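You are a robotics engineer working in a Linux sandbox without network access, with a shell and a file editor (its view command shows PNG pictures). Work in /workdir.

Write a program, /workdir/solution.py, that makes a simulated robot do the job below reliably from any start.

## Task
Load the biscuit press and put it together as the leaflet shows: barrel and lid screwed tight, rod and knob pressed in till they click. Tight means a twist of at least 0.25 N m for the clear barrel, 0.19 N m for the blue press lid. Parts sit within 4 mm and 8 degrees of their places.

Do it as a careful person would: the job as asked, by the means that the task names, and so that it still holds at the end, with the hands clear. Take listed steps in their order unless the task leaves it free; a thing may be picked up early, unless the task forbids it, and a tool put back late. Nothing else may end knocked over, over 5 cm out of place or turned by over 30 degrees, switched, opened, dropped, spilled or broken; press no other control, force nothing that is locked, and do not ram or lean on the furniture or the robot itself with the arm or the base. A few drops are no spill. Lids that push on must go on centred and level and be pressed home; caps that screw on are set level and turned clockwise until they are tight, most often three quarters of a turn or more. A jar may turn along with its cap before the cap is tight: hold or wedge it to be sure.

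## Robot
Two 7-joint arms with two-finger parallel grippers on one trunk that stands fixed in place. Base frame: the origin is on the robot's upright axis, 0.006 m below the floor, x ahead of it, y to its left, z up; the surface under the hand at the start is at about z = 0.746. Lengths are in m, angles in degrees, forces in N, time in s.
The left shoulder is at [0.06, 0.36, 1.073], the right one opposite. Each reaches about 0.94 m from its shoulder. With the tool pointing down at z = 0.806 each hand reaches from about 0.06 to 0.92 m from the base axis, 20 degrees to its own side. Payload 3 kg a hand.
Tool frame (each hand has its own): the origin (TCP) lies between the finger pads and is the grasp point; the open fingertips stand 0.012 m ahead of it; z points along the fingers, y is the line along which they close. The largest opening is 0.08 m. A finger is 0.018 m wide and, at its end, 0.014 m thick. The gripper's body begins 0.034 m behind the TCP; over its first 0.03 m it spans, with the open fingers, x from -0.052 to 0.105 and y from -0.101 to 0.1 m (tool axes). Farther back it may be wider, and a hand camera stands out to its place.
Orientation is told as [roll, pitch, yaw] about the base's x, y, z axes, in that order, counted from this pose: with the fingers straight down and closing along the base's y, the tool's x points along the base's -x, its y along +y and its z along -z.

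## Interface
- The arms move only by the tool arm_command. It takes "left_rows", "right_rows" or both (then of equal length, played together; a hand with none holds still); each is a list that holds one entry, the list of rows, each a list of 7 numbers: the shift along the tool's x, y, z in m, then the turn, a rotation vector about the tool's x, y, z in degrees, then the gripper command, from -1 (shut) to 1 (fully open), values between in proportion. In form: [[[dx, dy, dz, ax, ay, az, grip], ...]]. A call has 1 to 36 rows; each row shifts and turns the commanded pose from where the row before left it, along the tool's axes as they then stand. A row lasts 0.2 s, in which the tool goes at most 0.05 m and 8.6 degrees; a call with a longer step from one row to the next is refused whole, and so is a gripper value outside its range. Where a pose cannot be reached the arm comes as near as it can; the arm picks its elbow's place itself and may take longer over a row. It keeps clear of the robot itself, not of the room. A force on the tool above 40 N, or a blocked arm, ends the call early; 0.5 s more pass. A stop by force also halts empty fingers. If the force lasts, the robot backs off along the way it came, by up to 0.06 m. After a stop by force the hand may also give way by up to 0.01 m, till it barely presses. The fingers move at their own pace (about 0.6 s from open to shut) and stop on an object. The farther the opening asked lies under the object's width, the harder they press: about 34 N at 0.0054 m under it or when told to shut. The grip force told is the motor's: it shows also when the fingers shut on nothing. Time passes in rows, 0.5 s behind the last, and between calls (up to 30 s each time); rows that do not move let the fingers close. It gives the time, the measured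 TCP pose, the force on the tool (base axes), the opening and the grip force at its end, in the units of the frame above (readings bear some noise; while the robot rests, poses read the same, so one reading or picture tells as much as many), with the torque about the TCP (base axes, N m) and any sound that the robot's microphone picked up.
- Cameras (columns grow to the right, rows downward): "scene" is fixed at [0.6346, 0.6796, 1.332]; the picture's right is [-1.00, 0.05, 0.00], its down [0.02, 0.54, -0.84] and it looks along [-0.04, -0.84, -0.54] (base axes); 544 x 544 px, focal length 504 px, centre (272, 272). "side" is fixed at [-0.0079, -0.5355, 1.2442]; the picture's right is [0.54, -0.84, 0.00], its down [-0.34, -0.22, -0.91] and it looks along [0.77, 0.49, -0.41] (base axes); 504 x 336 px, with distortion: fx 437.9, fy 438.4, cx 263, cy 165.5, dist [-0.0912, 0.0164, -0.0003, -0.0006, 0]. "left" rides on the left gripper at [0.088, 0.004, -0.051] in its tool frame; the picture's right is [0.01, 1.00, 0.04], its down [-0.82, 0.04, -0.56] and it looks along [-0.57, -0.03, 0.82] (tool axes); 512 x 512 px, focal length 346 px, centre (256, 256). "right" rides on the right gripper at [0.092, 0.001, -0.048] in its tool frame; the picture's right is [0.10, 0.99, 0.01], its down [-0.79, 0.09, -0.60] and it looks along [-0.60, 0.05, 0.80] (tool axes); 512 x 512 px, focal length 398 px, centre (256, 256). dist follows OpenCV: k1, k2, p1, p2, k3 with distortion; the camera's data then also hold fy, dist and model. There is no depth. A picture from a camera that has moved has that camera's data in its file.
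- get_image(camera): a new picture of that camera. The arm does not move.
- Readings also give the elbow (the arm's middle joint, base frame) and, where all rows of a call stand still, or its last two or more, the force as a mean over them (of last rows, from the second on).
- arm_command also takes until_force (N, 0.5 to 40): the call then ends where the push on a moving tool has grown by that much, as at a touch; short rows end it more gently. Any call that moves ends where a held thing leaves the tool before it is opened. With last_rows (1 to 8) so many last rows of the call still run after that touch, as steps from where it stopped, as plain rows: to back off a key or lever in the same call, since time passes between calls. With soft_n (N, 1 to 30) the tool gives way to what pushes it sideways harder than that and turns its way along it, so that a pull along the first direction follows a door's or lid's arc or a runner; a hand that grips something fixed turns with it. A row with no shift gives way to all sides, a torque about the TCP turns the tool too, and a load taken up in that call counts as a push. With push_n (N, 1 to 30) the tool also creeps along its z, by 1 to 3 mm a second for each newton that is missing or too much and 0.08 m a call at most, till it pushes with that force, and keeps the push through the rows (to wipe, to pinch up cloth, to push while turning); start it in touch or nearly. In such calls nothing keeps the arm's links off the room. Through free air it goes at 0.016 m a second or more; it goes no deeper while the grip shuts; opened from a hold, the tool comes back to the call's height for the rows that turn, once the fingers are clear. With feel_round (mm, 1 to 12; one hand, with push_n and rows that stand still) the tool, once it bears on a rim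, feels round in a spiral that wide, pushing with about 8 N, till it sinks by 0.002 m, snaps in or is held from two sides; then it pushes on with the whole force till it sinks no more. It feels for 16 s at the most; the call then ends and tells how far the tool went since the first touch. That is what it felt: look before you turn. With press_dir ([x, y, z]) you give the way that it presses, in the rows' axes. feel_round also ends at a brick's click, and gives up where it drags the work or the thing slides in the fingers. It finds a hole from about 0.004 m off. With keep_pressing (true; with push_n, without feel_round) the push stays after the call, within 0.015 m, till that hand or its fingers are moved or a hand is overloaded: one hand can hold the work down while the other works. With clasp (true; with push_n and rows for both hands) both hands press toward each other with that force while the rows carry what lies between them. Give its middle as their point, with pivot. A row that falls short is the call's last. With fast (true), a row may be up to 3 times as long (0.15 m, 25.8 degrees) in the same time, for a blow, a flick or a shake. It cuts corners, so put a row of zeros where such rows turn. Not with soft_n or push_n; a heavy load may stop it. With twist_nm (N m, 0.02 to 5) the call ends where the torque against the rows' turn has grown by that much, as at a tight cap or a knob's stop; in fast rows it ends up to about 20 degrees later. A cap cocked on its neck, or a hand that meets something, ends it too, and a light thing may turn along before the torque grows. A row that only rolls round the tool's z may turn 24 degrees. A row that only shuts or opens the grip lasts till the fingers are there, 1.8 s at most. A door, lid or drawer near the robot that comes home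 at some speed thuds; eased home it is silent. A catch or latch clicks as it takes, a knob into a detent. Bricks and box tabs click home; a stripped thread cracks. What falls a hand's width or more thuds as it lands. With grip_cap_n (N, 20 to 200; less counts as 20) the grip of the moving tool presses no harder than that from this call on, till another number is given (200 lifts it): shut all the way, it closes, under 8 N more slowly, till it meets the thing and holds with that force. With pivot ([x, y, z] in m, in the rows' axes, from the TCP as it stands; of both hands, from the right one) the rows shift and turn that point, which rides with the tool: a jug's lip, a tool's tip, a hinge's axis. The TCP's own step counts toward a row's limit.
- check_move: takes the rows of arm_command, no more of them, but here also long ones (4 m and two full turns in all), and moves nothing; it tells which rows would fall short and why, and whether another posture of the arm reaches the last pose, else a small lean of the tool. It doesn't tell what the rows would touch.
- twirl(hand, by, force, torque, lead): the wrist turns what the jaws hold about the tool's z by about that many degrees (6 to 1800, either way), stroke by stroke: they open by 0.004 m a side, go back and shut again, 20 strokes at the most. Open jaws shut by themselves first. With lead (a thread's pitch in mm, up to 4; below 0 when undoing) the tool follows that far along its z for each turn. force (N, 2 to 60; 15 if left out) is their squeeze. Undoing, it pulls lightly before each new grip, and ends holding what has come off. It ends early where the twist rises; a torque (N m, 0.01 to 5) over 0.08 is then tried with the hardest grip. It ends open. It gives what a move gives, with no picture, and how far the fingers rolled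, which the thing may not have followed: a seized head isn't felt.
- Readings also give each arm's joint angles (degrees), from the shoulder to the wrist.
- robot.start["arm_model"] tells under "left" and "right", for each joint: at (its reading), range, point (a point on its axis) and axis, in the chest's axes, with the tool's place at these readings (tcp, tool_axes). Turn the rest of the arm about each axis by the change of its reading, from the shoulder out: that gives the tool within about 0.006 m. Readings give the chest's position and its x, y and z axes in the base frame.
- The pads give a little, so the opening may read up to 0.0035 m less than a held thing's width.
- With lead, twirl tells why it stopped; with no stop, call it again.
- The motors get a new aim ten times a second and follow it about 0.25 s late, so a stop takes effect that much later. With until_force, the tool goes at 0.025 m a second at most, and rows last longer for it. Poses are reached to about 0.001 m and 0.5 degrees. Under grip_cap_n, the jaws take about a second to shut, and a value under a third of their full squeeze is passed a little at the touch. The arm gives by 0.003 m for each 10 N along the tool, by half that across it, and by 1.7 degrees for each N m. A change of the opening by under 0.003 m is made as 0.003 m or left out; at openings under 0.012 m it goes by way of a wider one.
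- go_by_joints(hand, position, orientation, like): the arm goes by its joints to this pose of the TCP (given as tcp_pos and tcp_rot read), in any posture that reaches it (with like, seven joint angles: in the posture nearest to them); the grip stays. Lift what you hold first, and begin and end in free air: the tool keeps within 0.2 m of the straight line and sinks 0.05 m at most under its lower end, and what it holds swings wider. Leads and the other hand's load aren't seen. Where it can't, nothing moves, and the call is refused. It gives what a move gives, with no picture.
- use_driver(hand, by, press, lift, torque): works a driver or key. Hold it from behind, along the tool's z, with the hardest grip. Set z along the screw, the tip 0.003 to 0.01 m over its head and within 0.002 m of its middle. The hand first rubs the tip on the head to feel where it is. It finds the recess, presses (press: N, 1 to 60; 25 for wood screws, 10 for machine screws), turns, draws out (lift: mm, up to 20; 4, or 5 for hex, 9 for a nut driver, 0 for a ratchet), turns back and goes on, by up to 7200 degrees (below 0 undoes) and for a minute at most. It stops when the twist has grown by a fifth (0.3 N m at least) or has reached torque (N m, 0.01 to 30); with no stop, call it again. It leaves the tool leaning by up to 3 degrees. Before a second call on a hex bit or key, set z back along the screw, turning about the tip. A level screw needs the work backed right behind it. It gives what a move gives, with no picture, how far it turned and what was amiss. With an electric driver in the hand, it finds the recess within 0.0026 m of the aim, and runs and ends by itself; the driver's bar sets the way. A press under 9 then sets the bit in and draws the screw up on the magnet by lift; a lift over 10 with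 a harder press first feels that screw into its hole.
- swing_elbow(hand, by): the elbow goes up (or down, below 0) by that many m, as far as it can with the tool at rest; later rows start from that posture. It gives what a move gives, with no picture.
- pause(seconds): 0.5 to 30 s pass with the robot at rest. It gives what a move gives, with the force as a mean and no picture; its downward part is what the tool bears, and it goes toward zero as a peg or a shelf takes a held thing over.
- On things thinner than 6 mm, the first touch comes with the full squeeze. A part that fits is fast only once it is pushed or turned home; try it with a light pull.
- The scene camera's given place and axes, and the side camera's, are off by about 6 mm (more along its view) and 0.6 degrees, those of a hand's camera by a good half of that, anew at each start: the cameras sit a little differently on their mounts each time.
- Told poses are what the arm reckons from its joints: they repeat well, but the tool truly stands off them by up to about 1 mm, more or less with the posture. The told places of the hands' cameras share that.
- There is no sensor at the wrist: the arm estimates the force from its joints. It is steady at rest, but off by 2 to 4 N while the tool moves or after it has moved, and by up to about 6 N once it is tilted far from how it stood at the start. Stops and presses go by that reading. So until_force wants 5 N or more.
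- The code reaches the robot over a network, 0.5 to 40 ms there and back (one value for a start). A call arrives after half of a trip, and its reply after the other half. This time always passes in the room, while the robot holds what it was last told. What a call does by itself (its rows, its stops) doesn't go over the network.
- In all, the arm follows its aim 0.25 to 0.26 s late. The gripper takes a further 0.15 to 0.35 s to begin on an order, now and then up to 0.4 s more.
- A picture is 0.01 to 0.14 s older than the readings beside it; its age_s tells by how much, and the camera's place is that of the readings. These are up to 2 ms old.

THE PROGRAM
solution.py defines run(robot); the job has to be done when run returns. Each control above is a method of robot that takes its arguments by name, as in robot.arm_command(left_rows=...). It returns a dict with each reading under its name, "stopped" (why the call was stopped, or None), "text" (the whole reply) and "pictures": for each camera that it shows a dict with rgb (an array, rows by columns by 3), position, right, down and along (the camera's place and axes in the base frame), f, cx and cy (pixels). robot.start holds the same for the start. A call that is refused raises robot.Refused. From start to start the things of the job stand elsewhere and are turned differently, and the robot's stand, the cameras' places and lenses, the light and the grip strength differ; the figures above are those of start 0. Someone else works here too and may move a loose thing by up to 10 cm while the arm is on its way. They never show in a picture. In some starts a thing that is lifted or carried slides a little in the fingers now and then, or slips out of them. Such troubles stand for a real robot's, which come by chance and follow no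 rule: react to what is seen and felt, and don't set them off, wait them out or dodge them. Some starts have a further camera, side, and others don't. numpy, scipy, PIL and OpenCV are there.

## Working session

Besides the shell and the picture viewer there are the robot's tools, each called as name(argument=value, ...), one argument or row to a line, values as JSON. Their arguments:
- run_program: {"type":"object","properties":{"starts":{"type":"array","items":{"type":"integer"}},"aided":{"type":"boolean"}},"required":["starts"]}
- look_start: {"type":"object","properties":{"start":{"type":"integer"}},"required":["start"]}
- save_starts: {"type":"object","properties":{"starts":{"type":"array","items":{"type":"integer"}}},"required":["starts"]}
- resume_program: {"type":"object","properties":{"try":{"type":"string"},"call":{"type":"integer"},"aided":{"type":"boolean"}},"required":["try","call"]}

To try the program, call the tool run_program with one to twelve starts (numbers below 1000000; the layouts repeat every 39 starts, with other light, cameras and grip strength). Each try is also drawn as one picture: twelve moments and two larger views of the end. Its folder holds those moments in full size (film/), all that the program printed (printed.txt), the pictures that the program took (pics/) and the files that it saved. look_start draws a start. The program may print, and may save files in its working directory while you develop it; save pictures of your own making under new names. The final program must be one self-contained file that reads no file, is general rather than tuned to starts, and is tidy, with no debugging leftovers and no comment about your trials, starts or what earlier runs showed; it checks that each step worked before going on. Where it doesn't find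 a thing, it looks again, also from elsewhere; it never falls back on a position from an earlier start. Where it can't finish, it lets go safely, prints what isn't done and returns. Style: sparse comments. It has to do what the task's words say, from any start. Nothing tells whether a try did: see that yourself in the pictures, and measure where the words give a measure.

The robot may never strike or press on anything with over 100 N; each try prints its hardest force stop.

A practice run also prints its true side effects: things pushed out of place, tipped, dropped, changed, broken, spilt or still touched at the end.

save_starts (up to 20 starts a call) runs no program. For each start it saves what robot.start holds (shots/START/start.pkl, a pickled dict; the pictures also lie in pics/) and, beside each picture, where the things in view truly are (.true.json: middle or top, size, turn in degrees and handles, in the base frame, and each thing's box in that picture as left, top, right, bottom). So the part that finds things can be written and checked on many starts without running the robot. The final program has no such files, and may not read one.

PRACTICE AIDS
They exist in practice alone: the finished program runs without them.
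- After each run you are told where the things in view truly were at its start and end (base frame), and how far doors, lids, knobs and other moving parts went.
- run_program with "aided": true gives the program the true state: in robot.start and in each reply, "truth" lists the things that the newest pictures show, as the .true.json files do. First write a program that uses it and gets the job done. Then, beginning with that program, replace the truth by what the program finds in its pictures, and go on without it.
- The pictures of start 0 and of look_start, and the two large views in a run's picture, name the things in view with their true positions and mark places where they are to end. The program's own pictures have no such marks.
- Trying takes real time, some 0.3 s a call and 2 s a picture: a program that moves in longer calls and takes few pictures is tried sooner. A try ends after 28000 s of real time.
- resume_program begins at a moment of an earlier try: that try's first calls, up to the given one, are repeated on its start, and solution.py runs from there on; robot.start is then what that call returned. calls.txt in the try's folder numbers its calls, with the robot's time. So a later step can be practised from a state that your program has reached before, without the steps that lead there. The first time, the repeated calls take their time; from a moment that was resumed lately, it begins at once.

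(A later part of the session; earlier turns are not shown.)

```bash
cd /workdir; cat > tools/tr.sh <<'EOF'
#!/bin/bash
# tr.sh RUN FROM [TO]: trace between two patterns
sed -n "/$2/,/${3:-^END}/p" /workdir/runs/$1/trace.txt | grep -v "circle_round\|park/travel" | sed "s/'stopped': 'stopped in //; s/; the commanded.*//; s/ hand)//" | cut -c1-${W:-175}
EOF
chmod +x tools/tr.sh; tools/tr.sh 031_start121 "STEP.*piston" "survey"; grep -h SEAT runs/031*/trace.txt; grep -h "fit check barrel" runs/031*/trace.txt
```

```text
STEP 313 put in the piston
 > pick 313 piston 
  fit locate piston [315, 317] at [805.6 -73.6 745.8] moved [3.1 -4.8 0.0] rot 0.0 err [0.6 -0.6 -0.2] tilt 0 grow 0.2% score 0.72
  . 318 pick/travel r 2 461 [804.6 -72.3 785.7] [-0 -10 15] F [-0 1 -1] Tz 0.0 -0.05 w 37.0 0.0  
  . 319 reach/trim r 5 462 [805.7 -74.6 761.7] [0 -10 15] F [-1 2 0] Tz 0.07 -0.08 w 37.0 0.0  
  . 320 grip/jaws r 1 464 [805.7 -74.6 761.7] [0 -10 15] F [-1 2 0] Tz 0.08 -0.09 w 20.5 26.6  
  fit in_hand piston [321] at [805.2 -74.9 746.8] moved [0.6 -0.2 -1.1] rot -4.6 err [-0.3 0.0 -0.8] tilt 0  score 0.65
  . 322 pick/nudge r 3 465 [805.5 -74.8 781.3] [0 -10 15] F [-1 1 -1] Tz -0.16 -0.1 w 20.5 25.7  
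  fit in_hand piston [323] at [804.3 -75.1 766.4] moved [1.1 -0.0 -1.1] rot -3.4 err [0.4 0.1 -1.5] tilt 0  score 0.48
  fit locate_press barrel [325, 327] at [497.6 -1.4 798.3] moved [-0.1 0.8 0.0] rot 0.0 err [-0.4 1.6 0.3] tilt 180  score 0.65
  . 328 add/travel r 3 474 [497.9 -1.9 891.4] [-0 -10 15] F [1 3 -2] Tz 0.05 -0.12 w 20.5 26.8  
  fit in_hand piston [329] at [496.9 -2.2 876.7] moved [0.9 0.1 -1.3] rot -3.2 err [0.9 0.1 -0.9] tilt 1  score 0.50
  . 330 sink/trim r 1 474 [497.1 -0.7 886.5] [0 -10 15] F [-1 2 0] Tz 0.17 -0.12 w 20.5 26.1  
  . 331 sink/trim r 1 475 [497.7 -1.7 881.9] [0 -10 15] F [-0 3 0] Tz 0.04 -0.12 w 20.5 26.3  
  . 332 sink/trim r 7 477 [497.6 -1.8 863.9] [0 -10 15] F [-0 1 1] Tz 0.06 -0.1 w 20.5 25.7  
  . 333 release/jaws r 1 478 [497.6 -1.7 864.0] [-0 -11 15] F [-0 1 0] Tz 0.11 -0.1 w 34.7 0.0  
  . 334 release/nudge r 2 479 [497.3 -1.8 893.3] [-0 -11 15] F [-1 2 -1] Tz -0.04 -0.13 w 34.7 0.0  
  fit locate_press piston [336, 338] at [498.6 -2.9 843.1] moved [1.1 -1.5 0.0] rot 0.0 err [0.6 -0.9 -0.9] tilt 0  score 0.76
  fit check piston [336, 338] at [498.5 -2.8 844.6] moved [-0.2 0.1 1.5] rot 0.0 err [0.5 -0.8 0.6] tilt 0  score 0.78
STEP 338 set in the rod
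 > pick 338 rod 
  fit locate rod [341, 343] at [645.6 91.8 783.0] moved [1.7 0.5 0.5] rot 0.0 err [0.6 0.8 -0.0] tilt 0 grow 0.8% score 0.45
  . 344 pick/travel l 6 497 [645.5 92.0 853.8] [-0 0 45] F [1 -2 0] Tz -0.05 -0.19 w 24.8 0.1  
  . 345 reach/trim l 8 499 [645.8 91.4 817.6] [-0 0 45] F [-2 -1 0] Tz -0.05 -0.18 w 24.8 0.0  
  . 346 grip/jaws l 1 500 [645.5 91.8 817.8] [-0 0 45] F [-2 -1 1] Tz -0.07 -0.19 w 8.3 25.9  
  fit in_hand rod [347] at [641.6 88.2 778.4] moved [5.4 0.3 4.6] rot -1.0 err [4.4 0.4 4.6] tilt 0  score 0.27
  . 348 pick/nudge l 3 502 [645.7 91.8 837.8] [-0 0 45] F [1 -2 -2] Tz 0.05 -0.17 w 8.3 26.1  
  fit in_hand rod [349] at [642.1 88.4 803.5] moved [5.0 0.4 -0.5] rot 0.6 err [3.9 0.3 -0.5] tilt 0  score 0.42
  fit locate_press piston [351, 353] at [497.8 -2.9 843.1] moved [-0.9 0.0 0.0] rot 0.0 err [-0.2 -0.9 -0.9] tilt 0  score 0.75
  fit add piston [351, 353] at [498.0 -2.1 843.8] moved [0.2 0.8 0.7] rot 0.0 err [-0.0 -0.1 -0.2] tilt 0  score 0.81
  . 354 add/travel l 2 509 [497.4 -1.9 951.1] [0 -0 30] F [-0 -1 -1] Tz 0.04 -0.18 w 8.3 25.8  
  fit in_hand rod [355] at [493.1 -4.3 912.0] moved [5.2 0.1 4.3] rot -1.4 err [3.7 -0.5 4.0] tilt 0  score 0.46
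  . 356 sink/trim l 1 510 [498.3 -1.9 945.2] [0 -0 30] F [-2 -2 0] Tz 0.0 -0.19 w 8.3 25.6  
  . 357 sink/trim l 1 511 [498.0 -2.5 942.9] [0 0 30] F [0 -2 -0] Tz -0.01 -0.2 w 8.3 26.3  
  . 358 sink/trim l 7 512 [497.9 -2.9 940.5] [0 0 30] F [1 -2 1] Tz 0.0 -0.2 w 8.3 26.4 !! {row 3 (left: '} 
  . 359 sink/nudge l 3 514 [497.8 -3.0 937.7] [0 0 30] F [-1 -1 4] Tz 0.02 -0.2 w 8.3 26.1  
  . 360 sink/trim l 5 514 [497.4 -2.4 938.4] [0 0 30] F [0 -1 0] Tz -0.01 -0.22 w 8.3 25.9 !! {row 2 (left: '} 
  . 361 sink/nudge l 3 516 [497.9 -2.4 936.7] [0 0 30] F [-0 -2 5] Tz 0.02 -0.22 w 8.3 26.2  
  . 362 sink/trim l 5 516 [497.9 -2.2 937.0] [0 0 30] F [-1 -2 3] Tz 0.04 -0.2 w 8.3 25.7 !! {row 1 (left: '} 
  . 363 sink/nudge l 3 518 [497.7 -2.3 934.7] [0 0 30] F [-2 -1 8] Tz 0.06 -0.2 w 8.3 26.2  
  . 364 sink/trim l 4 519 [497.5 -2.3 935.1] [0 0 30] F [-1 -2 6] Tz 0.01 -0.19 w 8.3 25.8 !! {row 2 (left: '} 
  . 365 sink/nudge l 3 520 [497.7 -2.3 933.7] [0 0 30] F [-1 -0 8] Tz 0.02 -0.19 w 8.3 25.3  
  . 366 sink/trim l 4 521 [497.4 -2.5 933.9] [0 0 30] F [0 -2 1] Tz 0.01 -0.19 w 8.3 25.8 !! {row 2 (left: '} 
  . 367 sink/nudge l 3 522 [497.6 -2.8 932.4] [0 0 30] F [-2 -0 8] Tz 0.0 -0.21 w 8.3 26.0  
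  . 368 sink/trim l 3 523 [497.3 -2.8 932.7] [0 0 30] F [-2 -2 2] Tz -0.04 -0.16 w 8.3 25.7 !! {row 1 (left: '} 
  . 369 sink/nudge l 3 524 [497.6 -2.8 930.8] [0 0 30] F [-2 -1 2] Tz 0.01 -0.16 w 8.3 26.0  
  . 370 sink/trim l 3 525 [497.2 -3.1 929.8] [0 0 30] F [-1 -1 -1] Tz 0.06 -0.15 w 8.3 26.2 !! {row 2 (left: '} 
  . 371 sink/nudge l 3 527 [498.0 -2.7 929.2] [0 0 30] F [-1 -2 -2] Tz 0.01 -0.16 w 8.3 25.8  
  . 372 sink/nudge l 1 528 [497.6 -2.9 933.9] [0 0 30] F [-1 -2 -2] Tz -0.03 -0.14 w 8.3 25.6  
  . 373 sink/trim l 1 528 [498.7 -1.0 932.8] [0 0 30] F [0 -4 -1] Tz 0.01 -0.14 w 8.3 25.9  
  . 374 sink/trim l 3 530 [498.1 -2.4 924.7] [-0 0 30] F [-1 -2 0] Tz 0.05 -0.15 w 8.3 26.3  
  . 375 release/jaws l 1 531 [498.2 -2.4 924.8] [-0 0 30] F [-0 -2 1] Tz 0.05 -0.15 w 22.1 0.0  
  . 376 release/nudge l 2 532 [498.3 -1.7 954.3] [-0 0 30] F [1 -2 -2] Tz -0.06 -0.14 w 22.1 0.1  
  fit locate_press rod [378, 380] at [498.3 -2.1 889.2] moved [0.3 -0.1 0.0] rot 0.0 err [14.3 6.9 2.2] tilt 1  score 0.58
  fit check rod [378, 380] at [491.4 -4.1 889.6] moved [-6.9 -2.0 0.4] rot 0.0 err [7.4 4.9 2.6] tilt 1  score 0.05
STEP 380 click the rod home
  . 382 steadied/travel l 17 545 [499.8 91.8 862.6] [1 88 91] F [-5 1 -2] Tz 0.37 -0.15 w 60.7 0.2  
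  fit locate_press rod [383] at [497.9 -0.0 889.2] moved [-0.3 2.1 0.0] rot 0.0 err [13.9 9.0 2.2] tilt 1  score 0.51
  . 384 click/steadied l 3 546 [499.7 43.9 861.2] [1 88 91] F [-6 2 -4] Tz 0.5 -0.12 w 60.7 0.1  
  . 385 reach/trim l 9 549 [498.2 3.2 860.6] [0 88 90] F [-6 0 -2] Tz 0.44 -0.13 w 60.7 0.2  
  . 386 grip/jaws l 1 550 [498.1 3.2 860.6] [1 88 91] F [-4 1 -2] Tz 0.33 -0.12 w 20.5 26.0  
  . 387 click/travel r 12 554 [497.3 -1.1 987.8] [0 -0 48] F [1 3 -0] Tz -0.16 0.24 w 0.0 18.1  
  . 388 click/trim r 2 555 [498.4 -0.6 958.3] [0 -0 48] F [-2 1 0] Tz 0.01 0.24 w 0.0 18.0  
  . 389 click/trim r 11 559 [496.9 0.9 938.2] [0 0 48] F [-0 1 1] Tz 0.04 0.24 w 0.0 18.2  
  . 390 click/nudge r 2 560 [496.9 1.1 936.1] [0 0 48] F [-1 2 1] Tz 0.03 0.25 w 0.0 18.0  
  . 391 click/nudge r 2 560 [497.2 0.9 933.8] [0 0 48] F [-0 1 2] Tz 0.05 0.24 w 0.0 18.6  
  . 392 click/nudge r 2 561 [497.2 0.9 932.8] [0 0 48] F [-0 1 2] Tz 0.01 0.25 w 0.0 18.6  
  . 393 click/nudge r 2 562 [497.2 0.9 930.5] [0 0 48] F [1 2 2] Tz -0.04 0.26 w 0.0 17.9  
  . 394 click/nudge r 2 563 [497.1 1.0 928.3] [0 0 48] F [-1 1 2] Tz 0.05 0.27 w 0.0 18.1  
  . 395 click/nudge r 2 564 [497.2 1.3 925.9] [0 0 48] F [-0 1 1] Tz 0.09 0.27 w 0.0 17.4  
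  . 396 click/nudge r 2 565 [496.5 0.7 924.6] [0 0 48] F [-0 2 -1] Tz 0.06 0.26 w 0.0 17.8  
  . 397 click/nudge r 2 566 [496.9 0.7 922.5] [0 0 48] F [-1 1 -0] Tz 0.04 0.25 w 0.0 18.6  
  . 398 click/nudge r 2 567 [497.0 0.8 920.2] [0 0 48] F [-1 1 -0] Tz 0.14 0.27 w 0.0 18.2  
  . 399 click/nudge r 2 568 [497.1 0.6 918.0] [0 0 48] F [-0 0 -0] Tz 0.0 0.25 w 0.0 18.1  
  . 400 click/nudge r 2 569 [496.9 0.9 916.1] [0 0 48] F [-1 1 -0] Tz 0.02 0.26 w 0.0 18.1  
  . 401 click/nudge r 2 570 [496.9 0.8 913.8] [0 0 48] F [-1 1 0] Tz -0.05 0.25 w 0.0 18.1  
  . 402 click/nudge r 2 571 [497.0 0.8 912.8] [0 0 48] F [-1 1 0] Tz -0.01 0.25 w 0.0 18.4  
  . 403 click/nudge r 2 572 [497.1 1.2 910.7] [0 0 48] F [-1 1 -1] Tz -0.04 0.25 w 0.0 17.8  
  . 404 run/click r 6 573 [496.9 1.0 999.0] [0 0 48] F [-2 -0 -2] Tz -0.11 0.25 w 0.0 18.4  
  . 405 steadied/jaws l 1 574 [497.9 3.2 860.6] [0 88 90] F [-5 2 -3] Tz 0.25 -0.11 w 60.4 0.0  
  . 406 click/steadied l 5 576 [497.8 92.8 864.1] [0 88 90] F [-5 -2 -3] Tz 0.54 -0.12 w 60.4 0.1  
FAILED 406 click the rod home Trouble('the rod did not click') ['click']
 > survey 408
SEAT foot [0 0 -0] disc [0 0 -1] barrel [0 0 -0]180 dough [1 2 -0] piston [1 2 1]1 rod [0 -15 0]3
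SEAT foot [0 0 1] disc [0 0 0] barrel [0 0 1]180
SEAT foot [0 0 1] disc [0 0 0] barrel [0 0 0] dough [1 0 -0] piston [0 0 0] rod [0 0 2] lid [0 0 1] collar [0 0 1]
SEAT foot [0 0 -0] disc [0 0 -1] barrel [0 0 -0]180 dough [-1 -1 -7] piston [-1 0 -14] rod [15 -2 -16]
  fit check barrel [185, 187] at [496.4 -1.8 807.3] moved [-0.0 0.1 2.9] rot 0.0 err [0.4 0.2 1.3] tilt 180  score 0.75
  fit check barrel [190, 192] at [498.9 -0.8 804.4] moved [2.4 0.7 0.0] rot 0.0 err [2.9 1.2 -1.6] tilt 180  score 0.64
  fit check barrel [304, 306] at [474.0 -17.4 801.2] moved [0.2 -0.8 -2.4] rot 0.0 err [2.0 -1.4 -3.8] tilt 180  score 0.62
  fit check barrel [308, 310] at [471.7 -15.0 803.3] moved [-1.8 1.7 -0.3] rot 0.0 err [-0.3 1.0 -1.7] tilt 180  score 0.64
  fit check barrel [432, 434] at [475.3 -15.2 797.0] moved [1.6 0.1 15.4] rot 0.0 err [1.3 2.8 -2.0] tilt 180  score 0.61
  fit check barrel [180, 182] at [433.0 -72.0 820.0] moved [-0.4 0.1 0.3] rot 0.0 err [-0.0 -0.0 1.0] tilt 0  score 0.63
  fit check barrel [185, 187] at [432.9 -72.0 818.7] moved [0.8 -0.4 -1.0] rot 0.0 err [-0.1 -0.0 -0.3] tilt 0  score 0.65
  fit check barrel [183, 185] at [471.0 15.7 803.1] moved [-0.0 -0.0 1.1] rot 0.0 err [-1.0 -0.3 2.1] tilt 180  score 0.72
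  fit check barrel [188, 190] at [472.1 16.3 802.0] moved [-1.3 -0.1 0.0] rot 0.0 err [0.1 0.3 1.0] tilt 180  score 0.71
```

```bash
cd /workdir && tools/tr.sh 031_start137 "STEP.*set in the rod" "FAILED" | grep -v "pick/\|release/\|grip/jaws\|reach/\|screw/\|travel\|click/nudge" | awk '/tighten_lid\/screw/{n++; if(n<30) next} {print}' | sed 's/ Tz [-0-9.]* / T/; s/ rot 0.0//' | head -100
```

```text
STEP 300 set in the rod
 > pick 300 rod 
  fit locate rod [302, 304] at [505.6 47.4 799.2] moved [3.0 0.6 0.8] err [-1.4 0.4 1.2] tilt 0 grow 1.0% score 0.48
  fit in_hand rod [308] at [502.1 44.7 794.1] moved [4.4 0.2 5.2] rot -0.0 err [5.3 0.5 4.0] tilt 0  score 0.21
  fit in_hand rod [310] at [502.6 44.9 813.7] moved [4.1 0.2 5.2] rot 0.2 err [4.9 0.3 4.3] tilt 0  score 0.39
  fit locate_press piston [312, 314] at [432.5 -71.9 858.5] moved [-0.1 -0.3 0.0] err [-0.5 0.1 -0.5] tilt 0  score 0.75
  fit add piston [312, 314] at [432.3 -72.6 859.0] moved [-0.3 -0.7 0.5] err [-0.7 -0.6 0.0] tilt 0  score 0.78
  fit in_hand rod [316] at [428.4 -74.3 927.6] moved [3.3 0.1 4.2] rot -0.2 err [4.2 -0.2 3.5] tilt 0  score 0.53
  . 317 sink/trim r 1 447 [432.2 -72.4 962.5] [-0 0 30] F [1 0 2] T0.01 w 8.4 36.2  
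  . 318 sink/trim r 1 448 [432.5 -72.8 957.5] [-0 0 30] F [0 0 2] T-0.02 w 8.4 35.8  
  . 319 sink/trim r 6 449 [432.6 -72.2 941.9] [-0 0 30] F [0 -0 5] T-0.02 w 8.4 35.8  
  fit locate_press rod [323, 325] at [432.1 -72.3 904.8] moved [-0.2 0.3 0.0] err [-0.9 -0.3 -1.2] tilt 0  score 0.65
  fit check rod [323, 325] at [432.5 -72.4 909.1] moved [0.5 -0.1 4.3] err [-0.5 -0.4 3.1] tilt 0  score 0.59
STEP 325 click the rod home
  fit locate_press rod [328] at [432.9 -72.4 904.8] moved [0.9 -0.1 0.0] err [-0.1 -0.4 -1.2] tilt 0  score 0.58
  . 329 click/steadied l 3 466 [431.8 -28.4 877.1] [-2 88 88] F [2 3 1] T0.08 w 60.0 0.1  
  . 333 click/trim r 2 473 [433.6 -72.8 973.8] [0 0 48] F [1 -1 2] T-0.35 w 0.0 28.4  
  . 334 click/trim r 11 475 [433.4 -72.2 964.8] [-0 -0 48] F [0 -0 2] T-0.28 w 0.0 27.9 !! {row 8 (right:'} 
  . 340 run/click r 4 481 [432.8 -73.3 1014.3] [0 0 48] F [1 1 -1] T-0.22 w 0.0 27.4  
  . 341 steadied/jaws l 1 482 [433.7 -68.1 874.9] [5 88 95] F [2 4 1] T-0.04 w 60.4 0.1  
  . 342 click/steadied l 5 484 [433.6 21.7 878.1] [4 88 94] F [2 4 1] T0.01 w 60.4 0.1  
STEP 342 set on the lid
 > pick 342 lid 
  fit locate lid [345, 347] at [622.9 -44.2 760.4] moved [2.0 1.9 0.2] err [-0.1 -0.2 0.4] tilt 0 grow 0.2% score 0.80
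  fit in_hand lid [351] at [622.6 -44.7 760.4] moved [0.2 0.1 0.1] rot 0.9 err [-0.0 0.2 -0.6] tilt 0  score 0.54
  fit in_hand lid [353] at [622.7 -44.4 780.1] moved [-0.3 0.1 0.4] rot -1.5 err [-0.4 0.0 -0.6] tilt 0  score 0.52
  fit locate_press rod [355, 357] at [432.2 -72.3 903.5] moved [-0.7 0.1 0.0] err [-1.8 -1.3 -1.5] tilt 0  score 0.48
  fit add rod [355, 357] at [433.1 -71.5 904.2] moved [0.9 0.8 0.7] err [-0.9 -0.5 -0.8] tilt 0  score 0.43
  fit in_hand lid [359] at [433.6 -71.7 975.7] moved [0.3 0.3 0.2] rot 0.9 err [0.8 0.7 -0.2] tilt 0  score 0.52
  . 360 sink/trim r 1 514 [431.7 -69.5 977.9] [0 43 120] F [0 -2 1] T0.1 w 58.3 36.7  
  . 361 sink/trim r 1 515 [432.4 -69.9 973.8] [0 43 120] F [1 -2 1] T0.1 w 58.3 35.8  
  . 362 sink/trim r 31 522 [431.6 -69.6 881.6] [0 43 120] F [-1 -1 3] T0.14 w 58.3 36.0 !! {row 31 (right'} 
  fit locate_press lid [366, 368] at [432.9 -71.6 874.4] moved [-0.3 -0.1 0.0] err [-0.1 0.4 0.4] tilt 0  score 0.58
  fit check lid [366, 368] at [432.6 -71.5 874.8] moved [-0.3 0.1 0.5] err [-0.4 0.5 0.8] tilt 0  score 0.80
STEP 368 screw the lid tight
  fit locate_press lid [370, 372] at [432.9 -71.6 874.4] moved [-0.0 -0.0 0.0] err [-0.1 0.4 0.4] tilt 0  score 0.58
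  fit check lid [370, 372] at [432.4 -71.8 875.5] moved [-0.5 -0.1 1.2] err [-0.6 0.2 1.5] tilt 0  score 0.80
  fit locate_press lid [376] at [433.1 -71.2 874.4] moved [0.2 0.4 0.0] err [0.1 0.8 0.4] tilt 0  score 0.42
  . 377 tighten_lid/steadied l 3 545 [432.2 -28.0 839.5] [0 83 90] F [1 3 3] T0.22 w 79.4 0.1  
 > screw 379 right lid    left
  . 435 tighten_lid/screw r 1 642 [437.1 -71.7 874.2] [1 43 -38] F [1 4 2] T-0.55 w 59.1 36.1  
  . 436 tighten_lid/screw r 1 643 [437.1 -71.7 874.2] [1 43 -39] F [1 4 4] T-0.76 w 59.1 35.8  
  . 437 steadied/jaws l 1 644 [433.1 -66.0 834.1] [1 83 90] F [2 3 0] T0.19 w 80.0 0.0  
  . 438 tighten_lid/steadied l 5 646 [434.0 22.7 845.2] [1 83 90] F [3 3 0] T0.21 w 80.0 0.0  
  . 439 enclosed/jaws r 1 647 [437.0 -72.6 874.3] [0 43 -40] F [2 2 1] T-0.31 w 77.1 0.1  
  . 440 enclosed/nudge r 3 648 [437.0 -72.6 928.3] [0 43 -40] F [0 1 -1] T-0.34 w 77.1 0.0  
STEP 440 slip on the collar
 > pick 440 collar 
  fit locate collar [443, 445] at [819.0 26.6 755.7] moved [1.1 0.4 -0.3] err [-0.0 -0.4 -0.3] tilt 0 grow -1.2% score 0.81
  fit in_hand collar [449] at [822.0 26.5 754.4] moved [-2.4 -0.0 2.3] rot 0.5 err [-2.2 0.5 2.6] tilt 0  score 0.63
  fit in_hand collar [451] at [822.3 27.2 773.5] moved [-2.4 0.1 2.5] rot 0.5 err [-2.6 0.2 2.5] tilt 0  score 0.64
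  fit locate_press lid [453, 455] at [433.1 -68.6 867.7] moved [-0.0 2.6 0.0] err [0.1 0.4 -1.3] tilt 0  score 0.51
  fit add rod [453, 455] at [432.8 -68.5 904.4] moved [-0.3 0.2 0.2] err [-0.2 0.5 -0.6] tilt 0  score 0.47
  fit in_hand collar [457] at [433.1 -69.1 972.9] moved [-0.2 -0.1 0.3] rot 0.5 err [-1.0 -0.1 0.5] tilt 0  score 0.18
  . 458 sink/trim l 1 680 [432.6 -67.9 978.9] [0 -20 -0] F [-0 1 1] T0.07 w 23.9 35.8  
  . 459 sink/trim l 1 680 [431.9 -69.4 975.0] [-0 -20 -1] F [-0 1 1] T0.07 w 23.9 35.8  
  . 460 sink/trim l 18 685 [431.9 -67.4 923.1] [-0 -20 -0] F [0 -0 1] T0.0 w 23.9 36.1  
  fit locate_press collar [464, 466] at [432.8 -68.6 890.2] moved [0.0 -0.1 0.0] err [-0.2 0.4 -0.8] tilt 0  score 0.55
  fit check collar [464, 466] at [433.2 -68.6 891.3] moved [0.4 -0.1 1.1] err [0.2 0.4 0.3] tilt 0  score 0.73
STEP 466 slip on the handle
 > pick 466 handle 
  fit locate handle [468, 470] at [720.9 -45.1 754.7] moved [1.8 1.9 -0.2] rot 0.9 err [-0.1 -0.1 -0.3] tilt 0 grow -1.5% score 0.67
  fit in_hand handle [474] at [717.0 -40.4 752.7] moved [6.0 0.2 2.1] rot -3.7 err [6.1 0.6 2.3] tilt 0  score 0.14
  fit in_hand handle [476] at [715.7 -40.2 771.0] moved [7.1 0.2 4.5] rot 0.8 err [7.8 0.6 5.1] tilt 0  score 0.16
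  fit locate_press collar [478, 480] at [432.5 -68.6 890.2] moved [-0.2 -0.0 0.0] err [-0.5 0.4 -0.8] tilt 0  score 0.54
  fit add rod [478, 480] at [432.7 -68.6 904.6] moved [0.1 -0.1 0.2] err [-0.3 0.4 -0.4] tilt 0  score 0.52
  fit in_hand handle [482] at [424.8 -67.3 968.6] moved [7.9 0.2 3.1] rot 0.6 err [8.3 0.4 3.5] tilt 0  score 0.21
  . 483 sink/trim l 1 713 [432.8 -68.1 972.8] [0 0 -10] F [-1 2 1] T0.25 w 22.0 36.1  
  . 484 sink/trim l 1 714 [432.2 -69.1 969.6] [0 0 -10] F [-0 -0 0] T0.24 w 22.0 35.8  
  . 485 sink/trim l 12 717 [433.1 -68.8 940.1] [0 0 -10] F [-0 1 0] T0.3 w 22.0 36.1 !! {row 12 (left:'} 
  . 486 sink/nudge l 3 718 [432.7 -69.1 940.1] [-0 0 -10] F [-1 1 7] T0.3 w 22.0 35.7  
  . 487 sink/nudge l 1 719 [432.6 -69.0 941.8] [0 0 -10] F [-1 -0 0] T0.3 w 22.0 35.6  
  . 488 sink/trim l 1 720 [433.3 -68.0 940.7] [0 0 -10] F [0 0 0] T0.3 w 22.0 35.6  
  . 489 sink/trim l 2 721 [433.2 -69.6 940.0] [0 0 -10] F [-1 1 0] T0.27 w 22.0 35.7 !! {row 2 (left: '} 
  . 490 sink/nudge l 3 722 [433.3 -69.2 940.0] [-0 0 -10] F [-1 1 6] T0.31 w 22.0 36.0  
  . 491 sink/nudge l 1 723 [433.0 -68.7 941.9] [0 0 -10] F [-0 -0 -1] T0.3 w 22.0 35.8  
  . 492 sink/trim l 1 723 [432.3 -68.4 940.9] [-0 -0 -10] F [0 0 -1] T0.3 w 22.0 35.8  
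  . 493 sink/trim l 2 724 [431.7 -68.8 940.3] [-0 0 -10] F [0 1 -0] T0.29 w 22.0 36.0 !! {row 2 (left: '} 
  . 494 sink/nudge l 3 726 [431.9 -68.9 940.2] [-0 0 -10] F [1 1 6] T0.28 w 22.0 35.8  
  . 495 sink/nudge l 1 726 [431.8 -68.8 941.7] [-0 0 -10] F [0 -0 -1] T0.27 w 22.0 36.5  
  . 496 sink/trim l 1 727 [432.6 -67.6 940.6] [0 0 -10] F [-0 -0 -0] T0.29 w 22.0 36.5  
  . 497 sink/trim l 2 728 [432.8 -68.0 940.1] [0 0 -10] F [0 -0 -1] T0.28 w 22.0 36.3 !! {row 2 (left: '} 
  . 498 sink/nudge l 3 729 [433.0 -67.9 940.2] [0 0 -10] F [-0 0 4] T0.28 w 22.0 36.1  
  . 499 sink/nudge l 1 730 [432.9 -67.6 941.7] [0 0 -10] F [-0 -0 -1] T0.28 w 22.0 35.7  
  . 500 sink/trim l 1 731 [432.9 -69.5 940.8] [0 0 -10] F [0 1 0] T0.25 w 22.0 36.2  
  . 501 sink/trim l 2 732 [432.5 -69.7 940.1] [-0 0 -10] F [-0 0 -0] T0.26 w 22.0 36.1 !! {row 2 (left: '} 
  . 502 sink/nudge l 3 733 [432.8 -69.9 940.1] [-0 0 -10] F [0 1 6] T0.25 w 22.0 35.7  
  . 503 sink/nudge l 1 734 [432.1 -69.3 941.8] [-0 0 -10] F [-0 -0 -1] T0.26 w 22.0 35.5  
  . 504 sink/trim l 1 734 [433.9 -68.6 940.9] [0 -0 -10] F [-0 1 1] T0.26 w 22.0 36.3  
  . 505 sink/trim l 2 736 [434.1 -69.3 940.1] [0 0 -10] F [0 0 0] T0.25 w 22.0 36.0 !! {row 2 (left: '} 
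  . 506 sink/nudge l 3 737 [434.3 -69.2 940.1] [0 0 -10] F [-1 1 7] T0.25 w 22.0 35.7  
  . 507 sink/nudge l 1 737 [434.0 -69.0 942.0] [0 0 -10] F [-0 0 0] T0.25 w 22.0 35.2  
  . 508 sink/trim l 1 738 [431.1 -68.4 941.1] [-0 0 -10] F [0 1 0] T0.25 w 22.0 36.2  
  . 509 sink/trim l 2 739 [432.0 -68.7 940.2] [-0 0 -10] F [0 0 0] T0.25 w 22.0 35.3 !! {row 2 (left: '} 
  . 510 sink/nudge l 3 740 [431.5 -68.8 940.2] [-0 0 -10] F [0 -0 5] T0.24 w 22.0 35.7  
  . 511 sink/nudge l 1 741 [431.4 -68.7 941.6] [-0 0 -10] F [0 0 -0] T0.25 w 22.0 36.4  
  . 512 sink/trim l 1 742 [433.3 -67.5 940.6] [-0 0 -10] F [-0 1 0] T0.22 w 22.0 35.6  
  . 513 sink/trim l 2 743 [433.2 -68.4 940.2] [-0 0 -10] F [-0 -0 -0] T0.22 w 22.0 36.1 !! {row 2 (left: '} 
  . 514 sink/nudge l 3 744 [433.3 -68.1 940.2] [-0 0 -10] F [-1 -0 7] T0.22 w 22.0 36.1  
  . 515 sink/nudge l 1 745 [433.4 -67.7 941.8] [-0 0 -10] F [0 1 0] T0.22 w 22.0 36.3  
```

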